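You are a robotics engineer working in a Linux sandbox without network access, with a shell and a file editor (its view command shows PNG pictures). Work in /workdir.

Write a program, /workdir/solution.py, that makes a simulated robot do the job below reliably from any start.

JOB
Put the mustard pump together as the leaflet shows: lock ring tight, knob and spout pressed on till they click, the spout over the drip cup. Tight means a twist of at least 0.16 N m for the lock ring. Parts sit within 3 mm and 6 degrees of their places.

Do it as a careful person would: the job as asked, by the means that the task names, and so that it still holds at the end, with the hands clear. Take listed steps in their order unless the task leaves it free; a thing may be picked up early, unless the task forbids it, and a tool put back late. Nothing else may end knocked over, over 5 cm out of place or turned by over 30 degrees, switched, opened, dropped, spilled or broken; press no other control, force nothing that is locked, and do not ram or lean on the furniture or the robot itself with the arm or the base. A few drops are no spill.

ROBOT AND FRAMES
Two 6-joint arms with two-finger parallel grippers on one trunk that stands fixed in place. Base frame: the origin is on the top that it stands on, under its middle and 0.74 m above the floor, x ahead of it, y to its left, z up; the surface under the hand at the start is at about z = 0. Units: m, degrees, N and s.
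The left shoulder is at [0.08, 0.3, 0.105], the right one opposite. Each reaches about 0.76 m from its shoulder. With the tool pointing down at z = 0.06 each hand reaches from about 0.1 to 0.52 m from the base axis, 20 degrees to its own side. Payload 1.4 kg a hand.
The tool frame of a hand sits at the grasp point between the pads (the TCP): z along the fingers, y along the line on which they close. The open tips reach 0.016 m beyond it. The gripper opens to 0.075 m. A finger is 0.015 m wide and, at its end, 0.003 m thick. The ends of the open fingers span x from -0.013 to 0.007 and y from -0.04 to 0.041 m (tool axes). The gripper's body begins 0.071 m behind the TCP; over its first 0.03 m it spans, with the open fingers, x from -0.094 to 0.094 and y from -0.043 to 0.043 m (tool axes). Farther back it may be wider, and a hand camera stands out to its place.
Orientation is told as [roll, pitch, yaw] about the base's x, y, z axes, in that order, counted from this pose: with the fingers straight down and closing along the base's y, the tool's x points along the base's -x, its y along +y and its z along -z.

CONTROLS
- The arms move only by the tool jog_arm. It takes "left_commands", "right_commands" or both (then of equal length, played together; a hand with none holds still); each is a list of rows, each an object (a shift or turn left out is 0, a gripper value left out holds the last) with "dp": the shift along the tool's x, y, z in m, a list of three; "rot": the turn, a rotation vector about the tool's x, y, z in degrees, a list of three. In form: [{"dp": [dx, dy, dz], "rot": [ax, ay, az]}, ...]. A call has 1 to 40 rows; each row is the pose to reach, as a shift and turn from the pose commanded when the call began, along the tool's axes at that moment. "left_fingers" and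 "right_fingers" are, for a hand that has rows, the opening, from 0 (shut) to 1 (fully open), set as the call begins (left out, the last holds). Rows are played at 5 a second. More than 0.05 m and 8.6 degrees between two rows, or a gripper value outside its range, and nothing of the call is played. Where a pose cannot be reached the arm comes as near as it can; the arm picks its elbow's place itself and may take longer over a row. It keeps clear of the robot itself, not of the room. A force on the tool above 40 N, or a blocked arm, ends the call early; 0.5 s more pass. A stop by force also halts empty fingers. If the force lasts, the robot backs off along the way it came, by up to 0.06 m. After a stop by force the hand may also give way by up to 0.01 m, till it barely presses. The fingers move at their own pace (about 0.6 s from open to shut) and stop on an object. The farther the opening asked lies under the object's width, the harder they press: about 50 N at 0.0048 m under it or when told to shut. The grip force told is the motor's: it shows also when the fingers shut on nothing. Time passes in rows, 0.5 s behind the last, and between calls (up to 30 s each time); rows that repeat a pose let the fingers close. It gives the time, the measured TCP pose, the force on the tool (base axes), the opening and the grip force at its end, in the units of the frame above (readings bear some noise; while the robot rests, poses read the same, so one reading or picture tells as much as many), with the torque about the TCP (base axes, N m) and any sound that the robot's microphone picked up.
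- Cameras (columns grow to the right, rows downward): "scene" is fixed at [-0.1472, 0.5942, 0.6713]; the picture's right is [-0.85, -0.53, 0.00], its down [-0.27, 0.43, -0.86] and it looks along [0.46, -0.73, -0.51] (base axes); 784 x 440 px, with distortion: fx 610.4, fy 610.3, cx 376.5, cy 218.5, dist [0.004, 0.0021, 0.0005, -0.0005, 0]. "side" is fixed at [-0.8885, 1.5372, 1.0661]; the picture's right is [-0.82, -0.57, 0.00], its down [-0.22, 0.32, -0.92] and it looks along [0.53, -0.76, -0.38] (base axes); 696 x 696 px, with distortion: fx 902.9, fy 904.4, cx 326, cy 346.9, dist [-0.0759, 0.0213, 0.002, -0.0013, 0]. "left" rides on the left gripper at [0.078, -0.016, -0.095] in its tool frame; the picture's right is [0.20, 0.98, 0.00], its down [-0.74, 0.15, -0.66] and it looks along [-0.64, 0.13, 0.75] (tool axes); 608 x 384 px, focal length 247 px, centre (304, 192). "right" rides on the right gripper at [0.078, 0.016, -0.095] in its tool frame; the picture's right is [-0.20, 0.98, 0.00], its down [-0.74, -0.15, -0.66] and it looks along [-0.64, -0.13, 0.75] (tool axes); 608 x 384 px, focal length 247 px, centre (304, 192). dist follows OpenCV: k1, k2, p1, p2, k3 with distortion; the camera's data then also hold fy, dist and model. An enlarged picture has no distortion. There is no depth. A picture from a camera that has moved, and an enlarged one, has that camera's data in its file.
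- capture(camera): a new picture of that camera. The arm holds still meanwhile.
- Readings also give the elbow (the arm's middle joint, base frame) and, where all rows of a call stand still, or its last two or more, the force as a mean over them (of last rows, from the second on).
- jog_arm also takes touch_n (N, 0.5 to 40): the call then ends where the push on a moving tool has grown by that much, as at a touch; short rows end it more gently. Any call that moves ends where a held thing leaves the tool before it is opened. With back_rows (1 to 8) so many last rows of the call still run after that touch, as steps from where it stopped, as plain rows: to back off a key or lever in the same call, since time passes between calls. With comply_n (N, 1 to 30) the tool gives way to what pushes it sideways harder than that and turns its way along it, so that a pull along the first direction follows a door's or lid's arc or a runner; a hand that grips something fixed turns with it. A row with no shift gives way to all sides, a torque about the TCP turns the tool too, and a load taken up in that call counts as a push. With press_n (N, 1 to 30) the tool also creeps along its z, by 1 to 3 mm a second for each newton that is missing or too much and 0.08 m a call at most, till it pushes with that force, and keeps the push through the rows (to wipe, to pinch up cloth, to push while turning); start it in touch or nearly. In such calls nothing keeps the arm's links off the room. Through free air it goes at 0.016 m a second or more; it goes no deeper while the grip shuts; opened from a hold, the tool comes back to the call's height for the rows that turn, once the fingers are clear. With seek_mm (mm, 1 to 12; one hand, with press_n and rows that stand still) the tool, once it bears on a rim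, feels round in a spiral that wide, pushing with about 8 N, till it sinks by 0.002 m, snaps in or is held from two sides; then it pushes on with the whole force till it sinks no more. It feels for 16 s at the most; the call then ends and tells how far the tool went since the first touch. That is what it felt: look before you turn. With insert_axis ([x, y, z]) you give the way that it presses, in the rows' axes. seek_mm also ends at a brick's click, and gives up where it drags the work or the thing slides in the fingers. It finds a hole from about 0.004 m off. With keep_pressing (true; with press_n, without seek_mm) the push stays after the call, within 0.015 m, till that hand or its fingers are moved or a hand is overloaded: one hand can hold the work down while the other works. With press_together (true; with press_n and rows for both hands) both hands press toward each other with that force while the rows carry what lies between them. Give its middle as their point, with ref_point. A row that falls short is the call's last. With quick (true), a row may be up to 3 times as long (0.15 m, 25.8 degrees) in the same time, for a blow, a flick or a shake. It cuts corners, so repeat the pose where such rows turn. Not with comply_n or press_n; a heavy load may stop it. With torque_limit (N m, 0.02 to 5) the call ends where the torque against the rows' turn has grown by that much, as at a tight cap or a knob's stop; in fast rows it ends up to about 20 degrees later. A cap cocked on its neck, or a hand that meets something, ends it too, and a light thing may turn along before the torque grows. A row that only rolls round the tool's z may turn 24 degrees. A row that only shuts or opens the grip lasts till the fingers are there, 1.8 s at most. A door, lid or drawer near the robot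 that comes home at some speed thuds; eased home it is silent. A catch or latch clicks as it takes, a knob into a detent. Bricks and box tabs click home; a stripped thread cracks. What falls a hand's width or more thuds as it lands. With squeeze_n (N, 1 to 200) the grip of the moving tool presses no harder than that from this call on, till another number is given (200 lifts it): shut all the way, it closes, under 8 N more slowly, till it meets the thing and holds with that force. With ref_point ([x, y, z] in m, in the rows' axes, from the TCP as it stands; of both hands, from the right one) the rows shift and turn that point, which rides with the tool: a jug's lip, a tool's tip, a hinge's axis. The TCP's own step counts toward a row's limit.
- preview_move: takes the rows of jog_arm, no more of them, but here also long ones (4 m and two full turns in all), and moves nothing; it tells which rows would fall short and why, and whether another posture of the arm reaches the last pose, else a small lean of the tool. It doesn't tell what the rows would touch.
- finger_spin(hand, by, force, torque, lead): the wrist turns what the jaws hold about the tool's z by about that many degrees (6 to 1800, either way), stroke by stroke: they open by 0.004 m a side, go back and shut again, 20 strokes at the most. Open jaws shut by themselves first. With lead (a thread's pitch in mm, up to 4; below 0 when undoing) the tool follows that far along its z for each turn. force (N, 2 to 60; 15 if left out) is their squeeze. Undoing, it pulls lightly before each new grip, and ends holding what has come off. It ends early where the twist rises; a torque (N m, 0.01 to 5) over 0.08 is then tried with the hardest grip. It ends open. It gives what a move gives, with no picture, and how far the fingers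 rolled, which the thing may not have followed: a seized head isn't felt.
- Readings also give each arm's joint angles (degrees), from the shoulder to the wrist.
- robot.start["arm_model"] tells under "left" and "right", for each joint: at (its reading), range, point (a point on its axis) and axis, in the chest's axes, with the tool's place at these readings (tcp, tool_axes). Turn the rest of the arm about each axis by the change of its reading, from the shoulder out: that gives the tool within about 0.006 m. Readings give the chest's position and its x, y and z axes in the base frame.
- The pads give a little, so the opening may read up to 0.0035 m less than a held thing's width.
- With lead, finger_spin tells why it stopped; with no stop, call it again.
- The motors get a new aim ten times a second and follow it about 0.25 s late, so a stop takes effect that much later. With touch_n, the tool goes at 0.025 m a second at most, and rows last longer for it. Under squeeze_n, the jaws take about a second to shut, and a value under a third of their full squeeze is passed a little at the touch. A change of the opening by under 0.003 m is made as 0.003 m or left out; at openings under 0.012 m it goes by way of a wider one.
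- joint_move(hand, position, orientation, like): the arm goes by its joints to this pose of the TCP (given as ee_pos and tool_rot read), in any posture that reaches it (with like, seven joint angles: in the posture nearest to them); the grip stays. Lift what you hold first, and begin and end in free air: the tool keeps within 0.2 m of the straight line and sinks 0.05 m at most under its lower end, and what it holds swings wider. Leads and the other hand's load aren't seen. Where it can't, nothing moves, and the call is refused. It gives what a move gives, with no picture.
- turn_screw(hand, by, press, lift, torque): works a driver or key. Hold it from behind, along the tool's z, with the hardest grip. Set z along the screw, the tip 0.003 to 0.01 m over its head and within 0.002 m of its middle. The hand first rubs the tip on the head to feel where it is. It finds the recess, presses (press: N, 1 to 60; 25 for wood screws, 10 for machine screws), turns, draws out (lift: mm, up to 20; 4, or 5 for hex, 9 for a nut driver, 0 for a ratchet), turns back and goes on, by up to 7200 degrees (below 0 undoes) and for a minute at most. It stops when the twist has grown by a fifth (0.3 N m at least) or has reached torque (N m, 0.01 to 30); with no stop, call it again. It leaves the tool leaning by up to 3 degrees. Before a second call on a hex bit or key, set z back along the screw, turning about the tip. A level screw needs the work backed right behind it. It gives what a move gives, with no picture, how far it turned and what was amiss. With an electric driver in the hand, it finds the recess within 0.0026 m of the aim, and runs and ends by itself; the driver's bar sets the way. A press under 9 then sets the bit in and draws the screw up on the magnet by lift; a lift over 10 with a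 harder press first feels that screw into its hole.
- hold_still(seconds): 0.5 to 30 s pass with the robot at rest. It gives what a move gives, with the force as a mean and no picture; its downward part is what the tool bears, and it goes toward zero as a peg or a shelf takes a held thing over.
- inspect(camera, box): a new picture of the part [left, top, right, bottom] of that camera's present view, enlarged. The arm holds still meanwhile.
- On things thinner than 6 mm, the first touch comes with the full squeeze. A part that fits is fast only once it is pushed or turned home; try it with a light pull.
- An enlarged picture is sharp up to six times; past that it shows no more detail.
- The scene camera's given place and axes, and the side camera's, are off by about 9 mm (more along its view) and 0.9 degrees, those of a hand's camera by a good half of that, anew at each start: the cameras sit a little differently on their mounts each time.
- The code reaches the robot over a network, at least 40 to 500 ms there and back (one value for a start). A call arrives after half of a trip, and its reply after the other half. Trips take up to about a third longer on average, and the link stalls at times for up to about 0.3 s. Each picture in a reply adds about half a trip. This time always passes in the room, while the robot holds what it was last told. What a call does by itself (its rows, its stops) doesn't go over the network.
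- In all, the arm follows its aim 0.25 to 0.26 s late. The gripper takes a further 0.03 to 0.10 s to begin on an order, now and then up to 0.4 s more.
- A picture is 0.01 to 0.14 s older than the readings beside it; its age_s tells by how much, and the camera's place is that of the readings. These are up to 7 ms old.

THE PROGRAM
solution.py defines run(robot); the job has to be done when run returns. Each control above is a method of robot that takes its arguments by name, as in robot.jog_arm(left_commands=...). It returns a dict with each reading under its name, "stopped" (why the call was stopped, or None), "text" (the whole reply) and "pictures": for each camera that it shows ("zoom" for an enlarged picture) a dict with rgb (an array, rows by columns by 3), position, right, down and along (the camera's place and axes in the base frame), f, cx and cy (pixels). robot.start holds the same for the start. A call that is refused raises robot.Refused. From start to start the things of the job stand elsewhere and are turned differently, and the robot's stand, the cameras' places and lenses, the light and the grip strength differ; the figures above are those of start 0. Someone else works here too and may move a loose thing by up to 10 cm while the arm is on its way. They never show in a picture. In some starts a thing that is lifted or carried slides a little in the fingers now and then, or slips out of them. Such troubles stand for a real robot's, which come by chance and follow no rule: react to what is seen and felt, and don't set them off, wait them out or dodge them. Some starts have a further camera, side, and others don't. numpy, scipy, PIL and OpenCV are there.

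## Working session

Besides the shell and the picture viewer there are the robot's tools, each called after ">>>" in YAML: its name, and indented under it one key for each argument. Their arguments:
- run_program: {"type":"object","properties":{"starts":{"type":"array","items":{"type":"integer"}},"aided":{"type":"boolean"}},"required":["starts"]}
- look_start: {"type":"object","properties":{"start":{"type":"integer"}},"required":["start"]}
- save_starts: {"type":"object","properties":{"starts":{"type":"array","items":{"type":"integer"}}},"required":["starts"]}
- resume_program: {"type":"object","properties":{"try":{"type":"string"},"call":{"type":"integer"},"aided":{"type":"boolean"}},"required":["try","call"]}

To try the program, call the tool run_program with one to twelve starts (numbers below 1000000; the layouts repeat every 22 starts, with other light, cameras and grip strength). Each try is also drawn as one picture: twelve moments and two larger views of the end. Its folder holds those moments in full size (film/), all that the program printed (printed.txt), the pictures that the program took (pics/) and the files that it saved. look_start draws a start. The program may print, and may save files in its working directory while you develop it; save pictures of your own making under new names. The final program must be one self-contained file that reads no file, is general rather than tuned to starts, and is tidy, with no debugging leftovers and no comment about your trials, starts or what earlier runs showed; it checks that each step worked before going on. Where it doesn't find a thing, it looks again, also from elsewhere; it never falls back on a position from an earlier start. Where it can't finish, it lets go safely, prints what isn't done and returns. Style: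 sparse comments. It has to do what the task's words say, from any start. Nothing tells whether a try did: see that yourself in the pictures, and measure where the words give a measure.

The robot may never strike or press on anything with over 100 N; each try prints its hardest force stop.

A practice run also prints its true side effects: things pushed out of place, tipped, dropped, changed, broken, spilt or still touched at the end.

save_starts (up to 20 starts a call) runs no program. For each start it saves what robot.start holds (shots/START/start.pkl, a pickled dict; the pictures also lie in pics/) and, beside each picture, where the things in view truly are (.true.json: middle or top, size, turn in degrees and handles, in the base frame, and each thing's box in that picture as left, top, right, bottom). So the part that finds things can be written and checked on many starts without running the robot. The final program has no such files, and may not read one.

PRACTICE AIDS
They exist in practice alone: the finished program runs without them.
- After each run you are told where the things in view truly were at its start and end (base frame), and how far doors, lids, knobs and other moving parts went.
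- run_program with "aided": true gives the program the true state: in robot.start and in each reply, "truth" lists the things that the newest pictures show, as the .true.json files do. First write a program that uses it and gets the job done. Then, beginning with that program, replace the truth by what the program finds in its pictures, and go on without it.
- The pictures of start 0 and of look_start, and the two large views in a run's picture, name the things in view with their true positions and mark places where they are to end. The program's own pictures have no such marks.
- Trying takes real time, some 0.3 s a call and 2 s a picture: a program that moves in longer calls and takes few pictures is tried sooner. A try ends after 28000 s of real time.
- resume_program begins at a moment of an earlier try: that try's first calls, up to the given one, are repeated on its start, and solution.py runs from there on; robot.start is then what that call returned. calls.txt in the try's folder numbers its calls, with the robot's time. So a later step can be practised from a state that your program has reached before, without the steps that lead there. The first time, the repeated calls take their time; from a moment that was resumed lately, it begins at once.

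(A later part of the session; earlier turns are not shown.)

View /workdir/tmp/m.jpg

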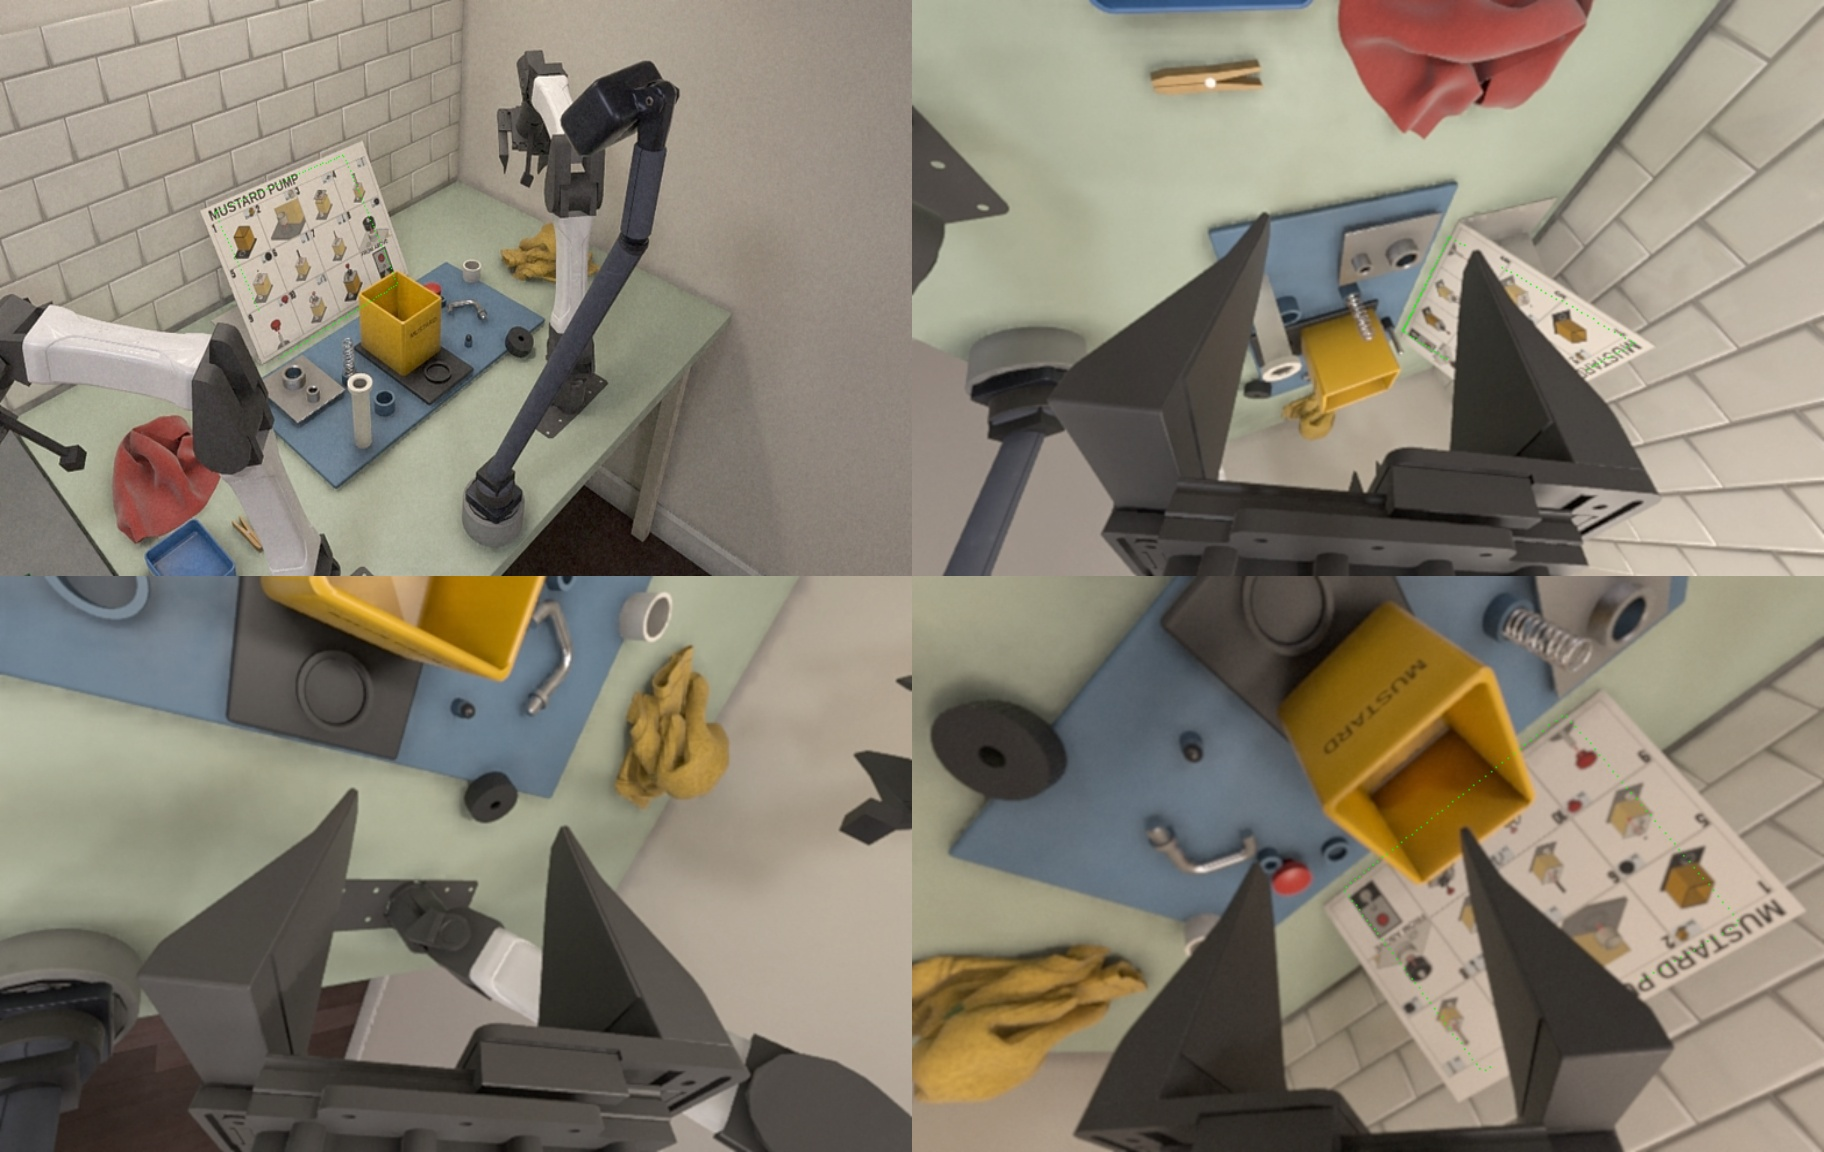

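```bash
cd /workdir; ls; wc -l src/*.py dev/*.py; cat src/a_geom.py src/b_parts.py
```

```text
dev
pics
runs
shots
solution.py
src
start0
tmp
   312 src/a_geom.py
   108 src/b_parts.py
    50 src/c_arm.py
    70 src/d_hand.py
   182 src/e_see.py
    75 src/f_belief.py
   218 src/g_motion.py
   266 src/h_room.py
   166 src/i_find.py
   121 src/j_plan.py
   190 src/k_job.py
    99 dev/ba.py
    21 dev/f1.py
    46 dev/f2.py
    33 dev/fitk.py
    48 dev/k0.py
     7 dev/k1.py
    18 dev/kin0.py
    98 dev/lib.py
     7 dev/m1.py
     9 dev/m2.py
     8 dev/m3.py
    15 dev/m4.py
    11 dev/m5.py
    12 dev/m6.py
    42 dev/models.py
    37 dev/replay.py
    75 dev/sfm.py
    69 dev/sfm2.py
    17 dev/t1.py
    21 dev/t2.py
    21 dev/t3.py
     5 dev/t4.py
     5 dev/t5.py
    10 dev/t6.py
     8 dev/t7.py
  2500 total
"""Puts the mustard pump together: cup, lid, barrel, ball, spring, plunger, lock ring, knob, spout.

The cameras and the arms' joints are calibrated on the drying board and the well. The parts are
found by colour and fitted by their outlines. Grips and paths are planned against a model of the room.
"""
from functools import cache

import cv2
import numpy as np
from scipy.ndimage import gaussian_filter1d, maximum_filter, maximum_filter1d
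from scipy.sparse.csgraph import shortest_path
from scipy.spatial import ConvexHull
from scipy.spatial.distance import cdist
from scipy.spatial.transform import Rotation

MM = 1e-3
DEG = np.pi / 180
EX, EY, EZ = np.eye(3)


class Failed(Exception):
    """A step did not work."""


class Stopped(Failed):
    """The robot ended a move early."""


class NoWay(Failed):
    """An arm has no free way; nothing has moved."""


# ---------------------------------------------------------------- poses

def unit(v):
    return v / (np.linalg.norm(v, axis=-1, keepdims=True) + 1e-12)


def length(v):
    return np.linalg.norm(v, axis=-1)


def pose(R=np.eye(3), p=(0, 0, 0)):
    R, p = np.asarray(R), np.asarray(p)
    T = np.zeros(np.broadcast_shapes(R.shape[:-2], p.shape[:-1]) + (4, 4))
    T[..., :3, :3], T[..., :3, 3], T[..., 3, 3] = R, p, 1
    return T


def shift(p):
    return pose(p=p)


def turn(axis, angle):
    K = np.cross(np.eye(3), np.asarray(axis, float))
    a = np.asarray(angle, float)[..., None, None]
    return pose(np.eye(3) + np.sin(a) * K + (1 - np.cos(a)) * K @ K)


def inv(T):
    R = np.swapaxes(T[..., :3, :3], -1, -2)
    return pose(R, -(R @ T[..., :3, 3:])[..., 0])


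def apply(T, X):
    return X @ np.swapaxes(T[..., :3, :3], -1, -2) + T[..., None, :3, 3]


def twist(v):
    v = np.array(v, float)
    return pose(Rotation.from_rotvec(v[..., 3:].reshape(-1, 3)).as_matrix().reshape(v.shape[:-1] + (3, 3)), v[..., :3])


def untwist(T):
    rotation = Rotation.from_matrix(T[..., :3, :3].reshape(-1, 3, 3)).as_rotvec()
    return np.concatenate([T[..., :3, 3], rotation.reshape(T.shape[:-2] + (3,))], -1)


def raised(T, height):
    return shift(np.multiply.outer(height, EZ)) @ T


def drawn_back(T, distance):
    return T @ shift(-np.multiply.outer(distance, EZ))


def about(point, T):
    return shift(point) @ T @ shift(-np.asarray(point))


def swing(a, b):
    """The least rotation that takes direction a to direction b."""
    axis = np.cross(a, b)
    return turn(unit(axis) if length(axis) > 1e-9 else EX, np.arctan2(length(axis), a @ b))


def lean(T):
    return np.arccos(np.clip(T[..., 2, 2], -1, 1))


def heading(T):
    return np.arctan2(T[..., 1, 0] - T[..., 0, 1], T[..., 0, 0] + T[..., 1, 1])


def wrap(a):
    return (a + np.pi) % (2 * np.pi) - np.pi


def spread(mm, deg, frame=np.eye(4), pivot=(0, 0, 0)):
    """Covariance of a pose in its own axes, from deviations along the axes in which it is `frame`.

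    The turns are about pivot, a point in its own axes."""
    s = np.r_[np.ones(3) * mm * MM, np.ones(3) * deg * DEG]
    A = np.kron(np.eye(2), frame[:3, :3].T)
    A[:3, 3:] = np.cross(np.eye(3), np.array(pivot, float)) @ A[3:, 3:]
    return A @ np.diag(s ** 2) @ A.T


# ---------------------------------------------------------------- shapes

class Shape:
    """A rigid thing made of tubes and convex blocks, with its edges. Sizes are given in mm."""

    def __init__(self, opaque=True):
        self.tubes, self.blocks, self.rims, self.corners, self.opaque = [], [], [], [], opaque

    def rim(self, stuff, centre, tangent, radius, middle, half_arc, crease):
        """Samples of a rounded edge whose normals lie within half_arc of middle."""
        one = np.ones((len(centre), 1))
        self.rims.append(np.hstack([centre, tangent * one, middle * one,
                                    one * [radius, np.cos(half_arc), crease, STUFFS.index(stuff)]]))

    def ridge(self, stuff, r, z, first, last, crease=False, bevel=0.1, T=np.eye(4)):
        """A circular edge whose normals rise from first to last degrees."""
        a, rise = np.linspace(0, 2 * np.pi, int(np.clip(3 * r, 24, 64)), endpoint=False), (first + last) / 2 * DEG
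        out, along = np.c_[np.cos(a), np.sin(a), 0 * a], np.c_[-np.sin(a), np.cos(a), 0 * a]
        self.rim(stuff, apply(T, (out * r + EZ * z) * MM), along @ T[:3, :3].T, bevel * MM,
                 (out * np.cos(rise) + EZ * np.sin(rise)) @ T[:3, :3].T, abs(last - first) / 2 * DEG, crease)
        return self

    def tube(self, stuff, r, z0, z1, bore=0, at=(0, 0, 0), axis=EZ, bevel=(0.1, 0.1), creases="", ends="bt", sides=True):
        T = shift(np.array(at) * MM) @ swing(EZ, unit(np.array(axis, float)))
        r, z0, z1, bore, low, high = np.array([r, z0, z1, bore, *bevel]) * MM
        self.tubes.append((inv(T), r, z0, z1, bore, max(low, high), stuff))
        self.corners.append(apply(T, np.array([[x, y, z] for x in (-r, r) for y in (-r, r) for z in (z0, z1)])))
        for end, z, up, b in (("b", z0, -1, low), ("t", z1, 1, high)):
            if end in ends:
                self.ridge(stuff, (r - b) / MM, (z - up * b) / MM, 0, 90 * up, end in creases, b / MM, T)
                if bore:
                    self.ridge(stuff, bore / MM + 0.1, z / MM - 0.1 * up, 90 * up, 180 * up, end.upper() in creases, 0.1, T)
        R = T[:3, :3]
        n = int((z1 - z0 - low - high) / (2 * MM) + 0.5)
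        if n > 0 and sides:
            z = np.linspace(z0 + low, z1 - high, 2 * n + 1)[1::2]
            self.rim(stuff, apply(T, np.outer(z, EZ)), R[:, 2], r, R[:, 0], np.pi, False)
        return self

    def ball(self, stuff, r, at):
        k = np.arange(50) + 0.5
        tangents = unit(np.c_[np.cos(2.4 * k), np.sin(2.4 * k), np.tan(np.arcsin(k / 50))])
        self.rim(stuff, np.tile(np.array(at) * MM, (50, 1)), tangents, r * MM, EZ, np.pi, False)
        return self.tube(stuff, r, -r, r, at=at, bevel=(r, r), ends="")

    def wire(self, stuff, points, r=0.01, outward=EZ, half_arc=np.pi):
        points = np.array(points, float) * MM
        self.rim(stuff, (points[1:] + points[:-1]) / 2, unit(np.diff(points, axis=0)), r * MM, outward, half_arc, False)
        self.corners.append(points)
        return self

    def block(self, stuff, points):
        points = np.array(points, float) * MM
        planes = np.unique(ConvexHull(points).equations.round(7), axis=0)
        self.blocks.append((planes, 0.0, stuff))
        self.corners.append(points)
        return self

    def box(self, stuff, lo, hi, bevel=0.4, upright=None, creases=False, step=3, edges=True, solid=True):
        """upright is the radius of the four standing edges, where it differs from bevel."""
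        lo, hi, b = np.array(lo) * MM, np.array(hi) * MM, bevel * MM
        u = b if upright is None else upright * MM
        if solid:
            self.blocks.append((np.vstack([np.c_[np.eye(3), -hi], np.c_[-np.eye(3), lo]]), max(b, u), stuff))
            self.corners.append(np.array([lo, hi]))
        for k in range(3 if edges else 0):
            rho, gap = (u, b) if k == 2 else (b, u)
            n = max(int((hi[k] - lo[k] - 2 * gap) / (step * MM)), 1)
            for si in (-1, 1):
                for sj in (-1, 1):
                    side = np.insert([si, sj], k, 0)
                    c = np.tile((lo + hi) / 2 + side * ((hi - lo) / 2 - rho), (n, 1))
                    c[:, k] = np.linspace(lo[k] + gap, hi[k] - gap, 2 * n + 1)[1::2]
                    self.rim(stuff, c, np.eye(3)[k], rho, unit(side), np.pi / 4, creases)
        return self

    def done(self):
        corners = np.vstack(self.corners)
        self.lo, self.hi = corners.min(0), corners.max(0)
        self.centre, self.radius = (self.lo + self.hi) / 2, length(self.hi - self.lo) / 2
        self.edges = np.vstack(self.rims) if self.rims else np.zeros((0, 13))
        return self

    def distances(self, X, hollow=True):
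        for T, r, z0, z1, bore, bevel, stuff in self.tubes:
            Y = X @ T[:3, :3].T + T[:3, 3]
            rho = np.hypot(Y[..., 0], Y[..., 1])
            a = np.maximum(rho - r, bore - rho) if bore and hollow else rho - r
            b = np.maximum(z0 - Y[..., 2], Y[..., 2] - z1)
            yield stuff, np.hypot(np.maximum(a, 0), np.maximum(b, 0)) + np.minimum(np.maximum(a, b), 0)
        for planes, bevel, stuff in self.blocks:
            d = X @ planes[:, :3].T + planes[:, 3]
            yield stuff, (length(np.maximum(d, 0)) + np.minimum(d.max(-1), 0) if bevel else d.max(-1))

    def distance(self, X, hollow=True):
        return np.min([d for stuff, d in self.distances(X, hollow)], axis=0)

    def skin(self, count):
        """Points of the surface: the outermost in many directions, and others spread between them."""
        rng = np.random.default_rng(0)
        X = rng.uniform(self.lo - MM, self.hi + MM, (40000, 3))
        X = X[np.abs(self.distance(X, False)) < 0.3 * MM]
        chosen = list(np.unique((X / (self.hi - self.lo) @ rng.normal(size=(3, count * 2 // 3))).argmax(0)))
        while len(chosen) < count:
            chosen.append(cdist(X, X[chosen]).min(1).argmax())
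        return X[rng.permutation(chosen)]

    def hides(self, X, eye, grow=0.0):
        """Whether the shape lies between each point of X and the eye."""
        hidden = np.zeros(len(X), bool)
        ray = eye - X
        t = np.clip(((self.centre - X) * ray).sum(1) / (ray * ray).sum(1), 0, 1)
        near = length(X + t[:, None] * ray - self.centre) < self.radius + grow
        if not (near.any() and self.opaque):
            return hidden
        X, ray = X[near], ray[near]
        hit = np.zeros(len(X), bool)
        for planes, bevel, stuff in self.blocks:
            d = planes[:, :3] @ X.T + planes[:, 3:] + 0.3 * bevel + 0.2 * MM - grow
            rate = planes[:, :3] @ ray.T + 1e-12
            t = -d / rate
            hit |= np.where(rate < 0, t, 0).max(0).clip(0) < np.where(rate > 0, t, 1).min(0).clip(None, 1)
        for T, r, z0, z1, bore, bevel, stuff in self.tubes:
            Y, v, m = apply(T, X), ray @ T[:3, :3].T + 1e-12, 0.3 * bevel + 0.2 * MM - grow
            ta, tb = (z0 + m - Y[:, 2]) / v[:, 2], (z1 - m - Y[:, 2]) / v[:, 2]
            vv = v[:, 0] ** 2 + v[:, 1] ** 2
            mid = -(Y[:, 0] * v[:, 0] + Y[:, 1] * v[:, 1]) / vv
            miss = Y[:, 0] ** 2 + Y[:, 1] ** 2 - mid ** 2 * vv
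            half = np.sqrt(np.maximum((r - m) ** 2 - miss, 0) / vv)
            t0 = np.maximum(np.minimum(ta, tb), mid - half).clip(0)
            t1 = np.minimum(np.maximum(ta, tb), mid + half).clip(None, 1)
            inner = np.sqrt(np.maximum((bore + m) ** 2 - miss, 0) / vv) if bore else 0
            hit |= (t0 < t1) & ((t0 < mid - inner) | (t1 > mid + inner))
        hidden[near] = hit
        return hidden

    def outline(self, eye, most=400):
        """Points of the visible outline and creases, with their outward directions and their stuff."""
        E = self.edges
        c, t, m, rho, arc = E[:, :3], E[:, 3:6], E[:, 6:9], E[:, 9:10], E[:, 10]
        v = eye - c
        v -= t * (v * t).sum(1, keepdims=True)
        s = np.minimum(rho / (length(v)[:, None] + 1e-9), 0.9)
        v = unit(v)
        side = np.cross(t, v)
        found = []
        for sign in (1, -1):
            n = sign * side * np.sqrt(1 - s * s) + v * s
            found.append(np.c_[c + rho * n, n, E[:, 12]][(n * m).sum(1) >= arc - 1e-9])
        crease = (E[:, 11] > 0) & ((m * v).sum(1) > 0.78)
        found.append(np.c_[c + rho * m, side, -np.ones(len(c))][crease])
        P = np.vstack(found)
        if len(P) > most:
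            P = P[np.linspace(0, len(P) - 1, most).astype(int)]
        P = P[~self.hides(P[:, :3] + 0.3 * MM * P[:, 3:6] * (P[:, 6:] >= 0), eye)]
        return P[:, :3], P[:, 3:6], P[:, 6].astype(int)


class Cloud:
    """A thing made of balls: rows of centre and radius."""

    def __init__(self, balls):
        self.c, self.r = balls[:, :3], balls[:, 3]
        self.lo, self.hi = (self.c - self.r[:, None]).min(0), (self.c + self.r[:, None]).max(0)

    def distance(self, X):
        return (cdist(X, self.c) - self.r).min(1)

    def hides(self, X, eye, grow=0.0):
        ray, c = X - eye, self.c - eye
        far = (ray * ray).sum(1)[:, None]
        along = ray @ c.T
        t = np.clip(along / far, 0, 1)
        return (t * t * far - 2 * t * along + (c * c).sum(1) < (self.r + grow) ** 2).any(1)


def moved(T, balls):
    X = apply(T, balls[:, :3])
    return np.concatenate([X, np.broadcast_to(balls[:, 3:], X.shape[:-1] + (1,))], -1)


def clearance(things, balls, limit=0.04):
    """For each set of balls, the least gap to the things, which are (shape, pose) pairs."""
    gap = np.full(len(balls), limit)
    middle = balls[:, ::4, :3].mean(1)
    extent = (length(balls[..., :3] - middle[:, None]) + balls[..., 3]).max(1) + limit
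    beyond = lambda shape, Y: np.maximum(shape.lo - Y, Y - shape.hi).max(-1)
    for shape, T in things:
        sets = np.flatnonzero((beyond(shape, (middle - T[:3, 3]) @ T[:3, :3]) < extent) & (gap > -0.015))
        Y, r = (balls[sets, :, :3] - T[:3, 3]) @ T[:3, :3], balls[sets, :, 3]
        near = beyond(shape, Y) - r < gap[sets, None]
        if near.any():
            np.minimum.at(gap, sets[near.nonzero()[0]], shape.distance(Y[near]) - r[near])
    return gap


# ---------------------------------------------------------------- the things

STUFFS = ["white", "black", "red", "yellow", "blue", "steel", "other"]
NECK, SOCKET = np.array([18, 0, 0]), np.array([-42, 0, 0])
PITCH, THREAD = 7.63 * MM, 3 * MM
BALL_STAND, SPRING_HOLDER, SPOUT_HOLDER = (-85, -115, 0), (15, 125, 0), (45, -170, 0)


def make_board():
    s = Shape().box("blue", (-150, -300, 0), (150, 300, 12), bevel=5.4, upright=5, step=2)
    for at, r, bore, top in (((-85, 125, 0), 19.8, 15.4, 37), (SPRING_HOLDER, 15.5, 11.3, 34), (BALL_STAND, 8, 0, 23.8),
                             (SPOUT_HOLDER, 11, 6.7, 27.7), ((95, -120, 0), 15.7, 11.5, 22)):
        s.tube("blue", r, 12, top, bore, at, creases="tT")
    return s.done()


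def make_well():
    s = Shape().box("yellow", (-65, -55, 12), (65, 55, 130), bevel=3.5, upright=9, step=4)
    s.box("black", (-145, -65, 0), (75, 65, 12), bevel=5.6, step=5)
    return s.tube("black", 26.7, 12, 18, 22, (-105, 0, 0), creases="tT").done()


def make_lid():
    s = Shape().box("steel", (-67, -57, 8), (67, 57, 12), bevel=0.3, step=4)
    s.box("steel", (-59, -49, 0), (59, 49, 8), edges=False)
    s.tube("steel", 22, 12, 34, 17, NECK, creases="t")
    return s.tube("steel", 11.7, 12, 31, 8.8, SOCKET, creases="t").done()


def make_spring():
    a = np.linspace(-1.4, 11.7, 290)
    z = np.interp(a, [-1.4, -0.4, 0, 10.7, 11.7], [1, 2, 4.7, 86.6, 88.7])
    s = Shape(opaque=False).wire("steel", np.c_[9.6 * np.cos(2 * np.pi * a), 9.6 * np.sin(2 * np.pi * a), z], 0.9)
    return s.tube("steel", 10.5, 0, 90, ends="", sides=False).done()


def make_knob():
    s = Shape().tube("red", 11, 0, 13, 6.3, ends="b", creases="bB").tube("red", 21, 16, 26, ends="")
    for r, z0, z1 in ((13, 13, 16), (16.6, 26, 28.5), (12.4, 26, 31)):
        s.tube("red", r, z0, z1, ends="", sides=False)
    s.ridge("red", 20.9, 16.1, -73, 0, True).ridge("red", 20.9, 25.9, 0, 59, True)
    return s.ridge("red", 16.8, 28.4, 54, 64).ridge("red", 12.6, 30.9, 59, 90).done()


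def make_spout():
    s = Shape().tube("steel", 6.4, 0, 15, bevel=(1.5, 0.1), ends="b").tube("steel", 11, 15, 20, creases="tb")
    bends = np.array([(0, 0, 20), (0, 0, 56), (-3.5, 0, 66), (-14, 0, 70.3), (-50, 0, 70.3), (-59.5, 0, 66.5),
                      (-63, 0, 57), (-63, 0, 43.5)])
    for a, b in zip(bends, bends[1:]):
        s.tube("steel", 6.4, 0, length(b - a), at=a, axis=b - a, ends="t" * bool(b[2] < 50), creases="t")
    return s.done()


def slab(lo, hi):
    return Shape().box("other", lo, hi, edges=False).done()


BOARD, WELL = make_board(), make_well()
LEAFLET = Shape().block("other", [(x, y, z) for x, z in ((178, 0), (370, 270), (400, 0)) for y in (-250, 190)]).done()
WALL = slab((385, -1500, 0), (900, 1500, 1500))
TABLE = slab((-500, -1500, -100), (1200, 1500, 0))
UNSEARCHED = slab((70, -1000, 0), (700, 1000, 145))


class Hold:
    """A round stretch of a part that may be gripped. pads are the points of the finger that may bear on it."""

    def __init__(self, centre, width, price=0.0, axis=EZ, pads=((-2, 6), (-1, 11))):
        self.frame, self.width, self.price = shift(np.array(centre) * MM) @ swing(EZ, axis), width * MM, price
        self.pads = np.insert(pads, 1, 0, axis=1) * MM


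class Part:
    """A loose part, modelled as it sits in the pump, with z up from its lower end.

    seat is its place in the well's frame, where base takes it; entry is how far above that the two first meet.
    drops are the heights above the seat at which it may be let go, and push is the force that seats it."""

    def __init__(self, name, shape, base, seat, entry, holds, drops=(0,), push=0, squeeze=200, weight=0.2,
                 round=True):
        self.name, self.shape, self.base, self.seat = name, shape, base, shift(np.array(seat) * MM)
        self.entry, self.holds, self.drops = entry * MM, holds, np.array(drops) * MM
        self.push, self.squeeze, self.weight, self.round = push, squeeze, weight, round
        self.balls = np.pad(shape.skin(70), ((0, 0), (0, 1)))


CUP = Part("drip cup", Shape().tube("white", 21, 1.2, 31.8, 17.2, creases="tT").done(), "well", (-105, 0, 12), 6,
           [Hold((0, 0, 24), 42), Hold((0, 0, 6), 42, 1)], push=2, squeeze=20)
LID = Part("lid", make_lid(), "well", (0, 0, 122), 8, [Hold(NECK + [0, 0, 27], 44)], push=3, weight=3.0, round=False)
BARREL = Part("barrel", Shape().tube("white", 15, 0, 120, bevel=(1.5, 0.1), ends="b")
              .tube("white", 21, 120, 128, 13.7, creases="t").done(), LID, NECK + [0, 0, 36], 120,
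              [Hold((0, 0, 124), 42), Hold((0, 0, 100), 30, 0.5), Hold((0, 0, 45), 30, 1)], drops=(4, 8, 12, 32, 38, 46))
BALL = Part("ball", Shape().ball("black", 7, (0, 0, 7)).done(), BARREL, NECK + [0, 0, 42], 122,
            [Hold((0, 0, 7), 14, pads=[(-1, 12)])], drops=(124, 127), squeeze=20)
SPRING = Part("spring", make_spring(), BARREL, NECK + [0, 0, 47], 117, [Hold((0, 0, 62), 21), Hold((0, 0, 28), 21, 1)],
              drops=(55, 63, 71, 79, 105), squeeze=20)
PLUNGER = Part("plunger", Shape().tube("black", 11.1, 0, 24, bevel=(1.8, 0.1), creases="t")
               .tube("steel", 6, 24, 80, bevel=(0.1, 1.6), ends="t").done(), BARREL, NECK + [0, 0, 137], 27,
               [Hold((0, 0, 58), 12), Hold((0, 0, 12), 22.2)], drops=(4,), weight=0.6)
RING = Part("lock ring", Shape().tube("black", 28, 0, 18, 22.4, creases="bB", ends="b")
            .tube("black", 28, 18, 23, 6.4, creases="tT", ends="t").done(), PLUNGER, NECK + [0, 0, 146], 71,
            [Hold((0, 0, 15), 56), Hold((0, 0, 5), 56, 1)], drops=(9,))
KNOB = Part("knob", make_knob(), PLUNGER, NECK + [0, 0, 205], 12, [Hold((0, 0, 21), 42), Hold((0, 0, 6), 22, 1)])
SPOUT = Part("spout", make_spout(), LID, SOCKET + [0, 0, 138], 15,
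             [Hold((0, 0, 44), 12.8), Hold((-33, 0, 70.3), 12.8, 2, EX)], push=3, round=False)
PARTS = [CUP, LID, BARREL, BALL, SPRING, PLUNGER, RING, KNOB, SPOUT]
```

```bash
cd /workdir; cat src/c_arm.py src/d_hand.py src/e_see.py
```

```text
# ---------------------------------------------------------------- the arms

SIDE = {"left": 1, "right": -1}
DOWN = pose(np.diag([-1.0, 1, -1]))
UPPER_ARM, FOREARM, ELBOW_KINK = 0.264, np.hypot(0.245, 0.06), np.arctan2(0.06, 0.245)
WRIST = np.array([-0.044, 0, -0.1662])
LIMITS = np.array([[-148, -88, 2, -88, 2, -118], [173, 118, 175, 88, 178, 118]]) * DEG


def links(hand, q):
    """The frames at the shoulder, the elbow, the two wrist joints and the tool."""
    s, q = SIDE[hand], np.moveaxis(q, -1, 0)
    shoulder = shift([0.06, 0.3 * s, 0.105]) @ turn(EZ, -s * q[0]) @ shift([0.02, 0, 0]) @ turn(EY, q[1])
    elbow = shoulder @ shift([0, 0, UPPER_ARM]) @ turn(EY, q[2] - np.pi / 2)
    pitch = elbow @ shift([0.245, 0, 0.06]) @ turn(EY, q[3] - np.pi / 2)
    yaw = pitch @ shift([0, 0, -0.074]) @ turn(EX, s * (q[4] - np.pi / 2))
    return shoulder, elbow, pitch, yaw, yaw @ turn(EZ, s * q[5]) @ DOWN @ shift(-WRIST)


def forward(hand, q):
    return links(hand, q)[-1]


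def inverse(hand, T):
    """Joint angles for tool poses, and how much reach is left."""
    s = SIDE[hand]
    x, y, z = (T[..., :3, k] for k in range(3))
    W = T[..., :3, :3] @ WRIST + T[..., :3, 3] - [0.06, 0.3 * s, 0.105]
    az = np.arctan2(W[..., 1], W[..., 0])
    c, n = np.cos(az), np.sin(az)
    tilt = np.arctan2(z[..., 0] * c + z[..., 1] * n, -z[..., 2])
    axis = np.stack([c * np.cos(tilt), n * np.cos(tilt), np.sin(tilt)], -1)
    r = np.hypot(W[..., 0], W[..., 1]) - 0.02 - 0.074 * np.sin(tilt)
    h = W[..., 2] + 0.074 * np.cos(tilt)
    d = np.hypot(r, h)
    q1 = np.arctan2(r, h) - np.arccos(np.clip((UPPER_ARM ** 2 + d * d - FOREARM ** 2) / (2 * UPPER_ARM * d), -1, 1))
    q2 = np.arccos(np.clip((d * d - UPPER_ARM ** 2 - FOREARM ** 2) / (2 * UPPER_ARM * FOREARM), -1, 1)) + ELBOW_KINK
    q4 = np.pi / 2 + s * np.arcsin(np.clip(z[..., 1] * c - z[..., 0] * n, -1, 1))
    q5 = s * np.arctan2(-(y * axis).sum(-1), -(x * axis).sum(-1))
    return np.stack([-s * az, q1, q2, np.pi - tilt - q1 - q2, q4, q5], -1), UPPER_ARM + FOREARM - d


def jacobian(hand, q, point=np.zeros(3)):
    """How a point of the tool and the tool's axes move with each joint, in base axes."""
    T = forward(hand, q + np.vstack([np.zeros(6), np.eye(6) * 1e-5]))
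    X = T[:, :3, :3] @ point + T[:, :3, 3]
    w = Rotation.from_matrix(T[1:, :3, :3] @ T[0, :3, :3].T).as_rotvec()
    return np.hstack([X[1:] - X[0], w]).T / 1e-5


def finger_thickness(z):
    return np.interp(z, [-70, -48, -13, 16], [24, 21, 6.4, 2.5])


def finger_back(z):
    return np.interp(z, [-70, -62, -52, -30, 13, 16], [-95, -95, -65, -44, -10, -7])


def make_finger(side):
    s = Shape()
    for lo, hi in ((-13, 16), (-48, -13), (-70, -48)):
        s.block("other", [(x, side * y, z) for z in (lo, hi) for x in (6.5, finger_back(z))
                          for y in (0, finger_thickness(z))])
    return s.done()


def make_open_fingers():
    """The lines of the open fingers that a hand's camera sees against the room."""
    s = Shape()
    corners = np.array([(4.7, 0, 15.8), (6.2, 1.85, 14), (6.6, 6.4, -13), (7, 20.7, -48), (-7, -0.5, 14.2), (-43.7, 1, -30)])
    for side in (1, -1):
        V = (corners + [0, 37.5, 0]) * [1, side, 1]
        for a, b, outward, n in ((1, 2, side * EY, 14), (2, 3, side * EY, 16), (4, 5, -EX, 20), (0, 1, EZ, 3),
                                 (0, 4, unit(EZ - side * EY), 5)):
            s.wire("black", np.linspace(V[a], V[b], n + 1), outward=outward, half_arc=np.pi / 2)
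    return s.done()


def finger_points():
    """Points on one finger: x, y from its pad, z, and the room that each should keep."""
    out = []
    for z in (16, 12, 7, 1, -6, -14, -23, -33, -44, -55, -66):
        for x in np.linspace(6, finger_back(z), int((6 - finger_back(z)) / (6 + (16 - z) * 0.16)) + 2):
            out += [(x, y, z, 0.3 + (16 - z) * 0.05) for y in (0, finger_thickness(z))]
    return np.array(out) * MM


FINGERS = {side: make_finger(side) for side in (1, -1)}
OPEN_FINGERS, FINGER_POINTS = make_open_fingers(), finger_points()
PALM = slab((-95, -46, -92), (7, 46, -66))
BODY_BALLS = np.array(
    [(x, y, -79, 18) for x in (-84, -58, -32, -6) for y in (-33, -11, 11, 33)]
    + [(-82, 0, -102, 22)] + [(-44, 0, z, 38) for z in (-110, -140, -170)]
    + [(x, 0, -119 + 0.1 * x, 14) for x in (0, 20, 40, 60)] + [(85, 0, -105, 24)], float) * MM
ROUGH_FINGER = np.array([(0, 1, 9, 10), (-7, 3, -6, 15), (-4, 7, -28, 15), (-27, 5, -26, 15), (-8, 10, -52, 20),
                         (-36, 10, -50, 20), (-62, 10, -62, 18)], float) * MM
BASE = Shape().box("other", (-50, -100, 0), (50, 100, 15), edges=False).tube("other", 55, 0, 140, ends="").done()
MAST = Shape().tube("other", 52, 0, 70, ends="").tube("other", 35, 0, 700, axis=(-0.3, 0, 1), ends="").done()
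FIXTURES = [(TABLE, np.eye(4)), (MAST, np.eye(4)), (BASE, shift([0.06, 0.3, 0])), (BASE, shift([0.06, -0.3, 0]))]


def finger_balls(gap, fine=True):
    one = (FINGER_POINTS if fine else ROUGH_FINGER) + [0, gap / 2, 0, 0]
    return np.vstack([one, one * [1, -1, 1, 1]])


def hand_balls(hand, gap, fine=True):
    body = BODY_BALLS.copy()
    body[-5:, 1] = -SIDE[hand] * np.linspace(0.004, 0.017, 5)
    return np.vstack([finger_balls(gap, fine), body])


def arm_balls(hand, q):
    shoulder, elbow, pitch, yaw, tool = links(hand, q)
    return np.concatenate([
        moved(shoulder, np.array([[0, 0, 0.14, 0.05], [0, 0, 0.2, 0.055], [0, 0, 0.26, 0.06]])),
        moved(elbow, np.array([[x, 0, 0.06, r] for x, r in ((0.03, 0.06), (0.09, 0.05), (0.15, 0.045), (0.2, 0.045))])),
        moved(pitch, np.array([[0, 0, 0, 0.052], [0.05, 0, -0.074, 0.045], [0.075, 0, -0.074, 0.045]]))], -2)


# ---------------------------------------------------------------- pictures

BOARD_COLOUR, TABLE_COLOUR = np.array([[-0.45, -0.25, 0.22], [-0.13, -0.12, -0.05]])


def ramp(x, a, b):
    return np.clip((x - a) / (b - a), 0, 1)


def likeness(F, stuff):
    """How much balanced colours (log brightness, red/green, blue/green) look like a stuff."""
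    L, a, b = F[..., 0], F[..., 1], F[..., 2]
    if stuff == "yellow":
        return ramp(b, -0.35, -0.6) * ramp(a, 0.75, 0.55)
    if stuff == "red":
        return ramp(a, 0.3, 0.55) * ramp(b, -0.45, -0.25)
    if stuff == "blue":
        return ramp(b - a, 0.12, 0.3)
    if stuff == "black":
        return ramp(L, -0.45, -0.8) * ramp(np.hypot(a, b) - 0.2 * ramp(L, -0.9, -1.4), 0.35, 0.2)
    if stuff == "white":
        return ramp(L, -0.8, -0.5) * ramp(np.hypot(a, b), 0.25, 0.15)
    return np.ones_like(L)


class Picture:
    def __init__(self, data, T=None, blockers=()):
        axes = np.array([data["right"], data["down"], data["along"]], float).T
        self.told = pose(Rotation.from_matrix(axes).as_matrix(), np.array(data["position"], float))
        self.T = self.told if T is None else T
        self.f, self.c = data["f"], np.array([data["cx"], data["cy"]]) - 0.5
        self.size = np.array(data["rgb"].shape[1::-1])
        self.blockers, self.data = list(blockers), data
        self.levels = [data["rgb"].astype(np.float32)]
        for _ in range(3):
            self.levels.append(cv2.pyrDown(self.levels[-1]))
        self.grey = np.array([5.1, 0.11, -0.12], np.float32)

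    def project(self, X):
        Y = apply(inv(self.T), X.reshape(-1, 3)).reshape(X.shape)
        z = np.maximum(Y[..., 2], 1e-3)
        return Y[..., :2] / z[..., None] * self.f + self.c, z

    def rays(self, u):
        return np.c_[(u - self.c) / self.f, np.ones(len(u))]

    def ground(self, u, z):
        """Where the pixels' rays come down to a height, or else a point far along them."""
        d = self.rays(u) @ self.T[:3, :3].T
        return self.T[:3, 3] + d * np.clip((z - self.T[2, 3]) / np.minimum(d[:, 2:], -1e-3), 0.05, 2)

    def inside(self, u, border=2):
        return ((u > border) & (u < self.size - 1 - border)).all(-1)

    def sees(self, X, things=()):
        ok = self.inside(self.project(X)[0])
        for shape, T, grow in [(s, self.T @ B, 2 * MM) for s, B in self.blockers] + [(s, T, 0.5 * MM) for s, T in things]:
            if ok.any():
                B = inv(T)
                ok[ok] = ~shape.hides(apply(B, X[ok]), apply(B, self.T[None, :3, 3])[0], grow)
        return ok

    def rgb_at(self, u, level=0):
        flat = (u.reshape(-1, 2) / 2 ** level).astype(np.float32)
        grid = np.resize(flat, (len(flat) // 1000 + 1, 1000, 2)) if len(flat) else np.zeros((1, 1, 2), np.float32)
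        out = cv2.remap(self.levels[level], grid, None, cv2.INTER_LINEAR, borderMode=cv2.BORDER_REPLICATE)
        return out.reshape(-1, 3)[:len(flat)].reshape(u.shape[:-1] + (3,))

    def colour(self, rgb):
        c = np.log(rgb + 10)
        return np.stack([c.mean(-1), c[..., 0] - c[..., 1], c[..., 2] - c[..., 1]], -1) - self.grey

    def scan(self, u, n, stuff, reach):
        """Edge strength along the normals n through u. Gives strengths, their offsets and the step."""
        step = max(1.0, reach / 20)
        level = int(np.clip(np.log2(step) + 0.3, 0, 3))
        half = int(reach / step) + 4
        s = np.arange(-half, half + 1) * step
        line = u[:, None] + n[:, None] * s[:, None]
        side = n[:, None, ::-1] * [1.5 * step, -1.5 * step]
        taps = [gaussian_filter1d(self.rgb_at(line + k * side, level), 0.6, axis=1) for k in (-1, 0, 1)]
        mean = sum(taps) / 3
        scale = gaussian_filter1d(mean, 2, axis=1) + 15
        weigh = lambda d: np.hypot(length(d / scale), 2 * length(d / scale - (d / scale).mean(-1, keepdims=True)))
        g = weigh(np.gradient(mean, axis=1))
        across = np.maximum(g - 0.7 * weigh((taps[2] - taps[0]) / 3) - 0.008, 0)
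        before, after = np.roll(g, 1, 1), np.roll(g, -1, 1)
        strength = across / (across + 0.04) * (g >= before) * (g > after) * self.inside(line)
        strength[:, :3] = strength[:, -3:] = 0
        inner = self.colour(np.roll(mean, 2, 1))
        for k in np.unique(stuff[stuff >= 0]):
            strength[stuff == k] *= 0.1 + 0.9 * likeness(inner[stuff == k], STUFFS[k])
        fine = np.clip(0.5 * (before - after) / (before - 2 * g + after - 1e-9), -0.5, 0.5)
        return strength, s + fine * step, step


def outline_in(pic, shape, T, things, most):
    """A shape's outline in a picture: pixels, normals, stuff, and the normal shift per twist of the shape."""
    B = inv(T) @ pic.T
    X, N, stuff = shape.outline(B[:3, 3], most)
    ok = pic.sees(apply(T, X), things)
    X, N, stuff = X[ok], N[ok], stuff[ok]
    Y = (X - B[:3, 3]) @ B[:3, :3]
    n = unit((N @ B[:3, :3])[:, :2])
    plane = np.c_[n, -(n * Y[:, :2]).sum(1) / Y[:, 2]] * pic.f / Y[:, 2:] @ B[:3, :3].T
    return Y[:, :2] / Y[:, 2:] * pic.f + pic.c, n, stuff, np.c_[plane, np.cross(X, plane)]


def rarity(n):
    """Weights that let the few edges at a long thing's ends count as much as its sides."""
    w = 1 / (((n @ (n.T @ n)) * n).sum(1) / len(n) + 0.1)
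    return w / w.mean()


class Fit:
    def __init__(self, T, info, score, count):
        self.T, self.info, self.score, self.count = T, info, score, count

    def merit(self):
        return self.score * self.count / (self.count + 15)


def search_pose(shape, T, pics, cov, things, rng):
    """The twist within cov under which the outline meets the most edges."""
    rows = []
    for pic in pics:
        u, n, stuff, J = outline_in(pic, shape, T, things, max(500 // len(pics), 120))
        if len(u) > 5:
            reach = np.clip(3 * np.sqrt(np.percentile(((J @ cov) * J).sum(1), 80)), 4, 200)
            strength, s, step = pic.scan(u, n, stuff, reach)
            rows.append((strength * rarity(n)[:, None], J / step))
    if not rows:
        return np.zeros(6)
    width = max(r[0].shape[1] for r in rows) + 2
    E = np.vstack([np.pad(e, ((0, 0), ((width - e.shape[1]) // 2,) * 2)) for e, J in rows]).astype(np.float32)
    J = np.vstack([J for e, J in rows])
    root = np.linalg.cholesky(cov + 1e-14 * np.eye(6))
    J, base = (J @ root).astype(np.float32), np.arange(len(E))[:, None] * width
    offsets = np.abs(np.arange(width)[:, None] - np.arange(width))
    z = rng.normal(size=(2500, 6)) * 1.1
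    for blur in (2.5, 1.8, 1.3, 1.0, 0.8):
        table = (E[:, None, :] * np.exp(-0.5 * (offsets / blur) ** 2).astype(np.float32)).max(2).ravel()
        at = np.clip(J @ z.T.astype(np.float32) + width / 2, 0, width - 1).astype(np.int32)
        score = table[base + at].mean(0) - 0.004 * (z * z).sum(1)
        best = z[np.argsort(-score)[:30]]
        jitter = np.linalg.cholesky(np.linalg.inv(J.T @ J / len(J) / (0.35 * blur) ** 2 + np.eye(6) * 8))
        z = np.vstack([best, np.repeat(best, 30, 0) + rng.normal(size=(900, 6)) @ jitter.T])
    return root @ best[0]


def fit_pose(shape, T0, pics, cov, things=(), start=None, searches=2, slack=0.3 * MM):
    """Fits a shape's outline to the edges in the pictures. T0 and cov are what is known beforehand.

    start is another pose and covariance to search from."""
    (T, near), rng = start or (T0, cov), np.random.default_rng(0)
    for k in range(searches):
        T = T @ twist(search_pose(shape, T, pics, near * 0.12 ** k, things, rng))
    prior = np.linalg.inv(cov + 1e-14 * np.eye(6))
    info, score, count = np.zeros((6, 6)), 0.0, 0
    for wide in (2.5, 1.5, 1.0):
        rows = []
        for pic in pics:
            u, n, stuff, J = outline_in(pic, shape, T, things, 500)
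            if len(u) > 5:
                tol = np.hypot(0.6, slack * np.median(length(J[:, :3])))
                strength, s, step = pic.scan(u, n, stuff, 3 * tol * wide)
                k = (strength * np.exp(-0.5 * (s / tol / wide / 1.5) ** 2)).argmax(1)[:, None]
                rows.append((J / tol, np.take_along_axis(s, k, 1)[:, 0] / tol, np.take_along_axis(strength, k, 1)[:, 0],
                             rarity(n)))
        if not rows:
            return Fit(T0, np.zeros((6, 6)), 0.0, 0)
        J, e, strength, rare = (np.concatenate(x) for x in zip(*rows))
        d, off = np.zeros(6), untwist(inv(T0) @ T)
        for _ in range(5):
            w = strength / (1 + ((e - J @ d) / wide) ** 2) ** 2 * min(0.5, 40 * len(rows) / len(e))
            info = (J.T * w) @ J
            d = np.linalg.solve(info + prior, (J.T * w) @ e - prior @ off)
        T = T @ twist(d)
        score, count = np.mean(rare * np.minimum(strength * 1.6, 1) * np.exp(-0.5 * (e - J @ d) ** 2)), len(e)
    return Fit(T, info, score, count)
```

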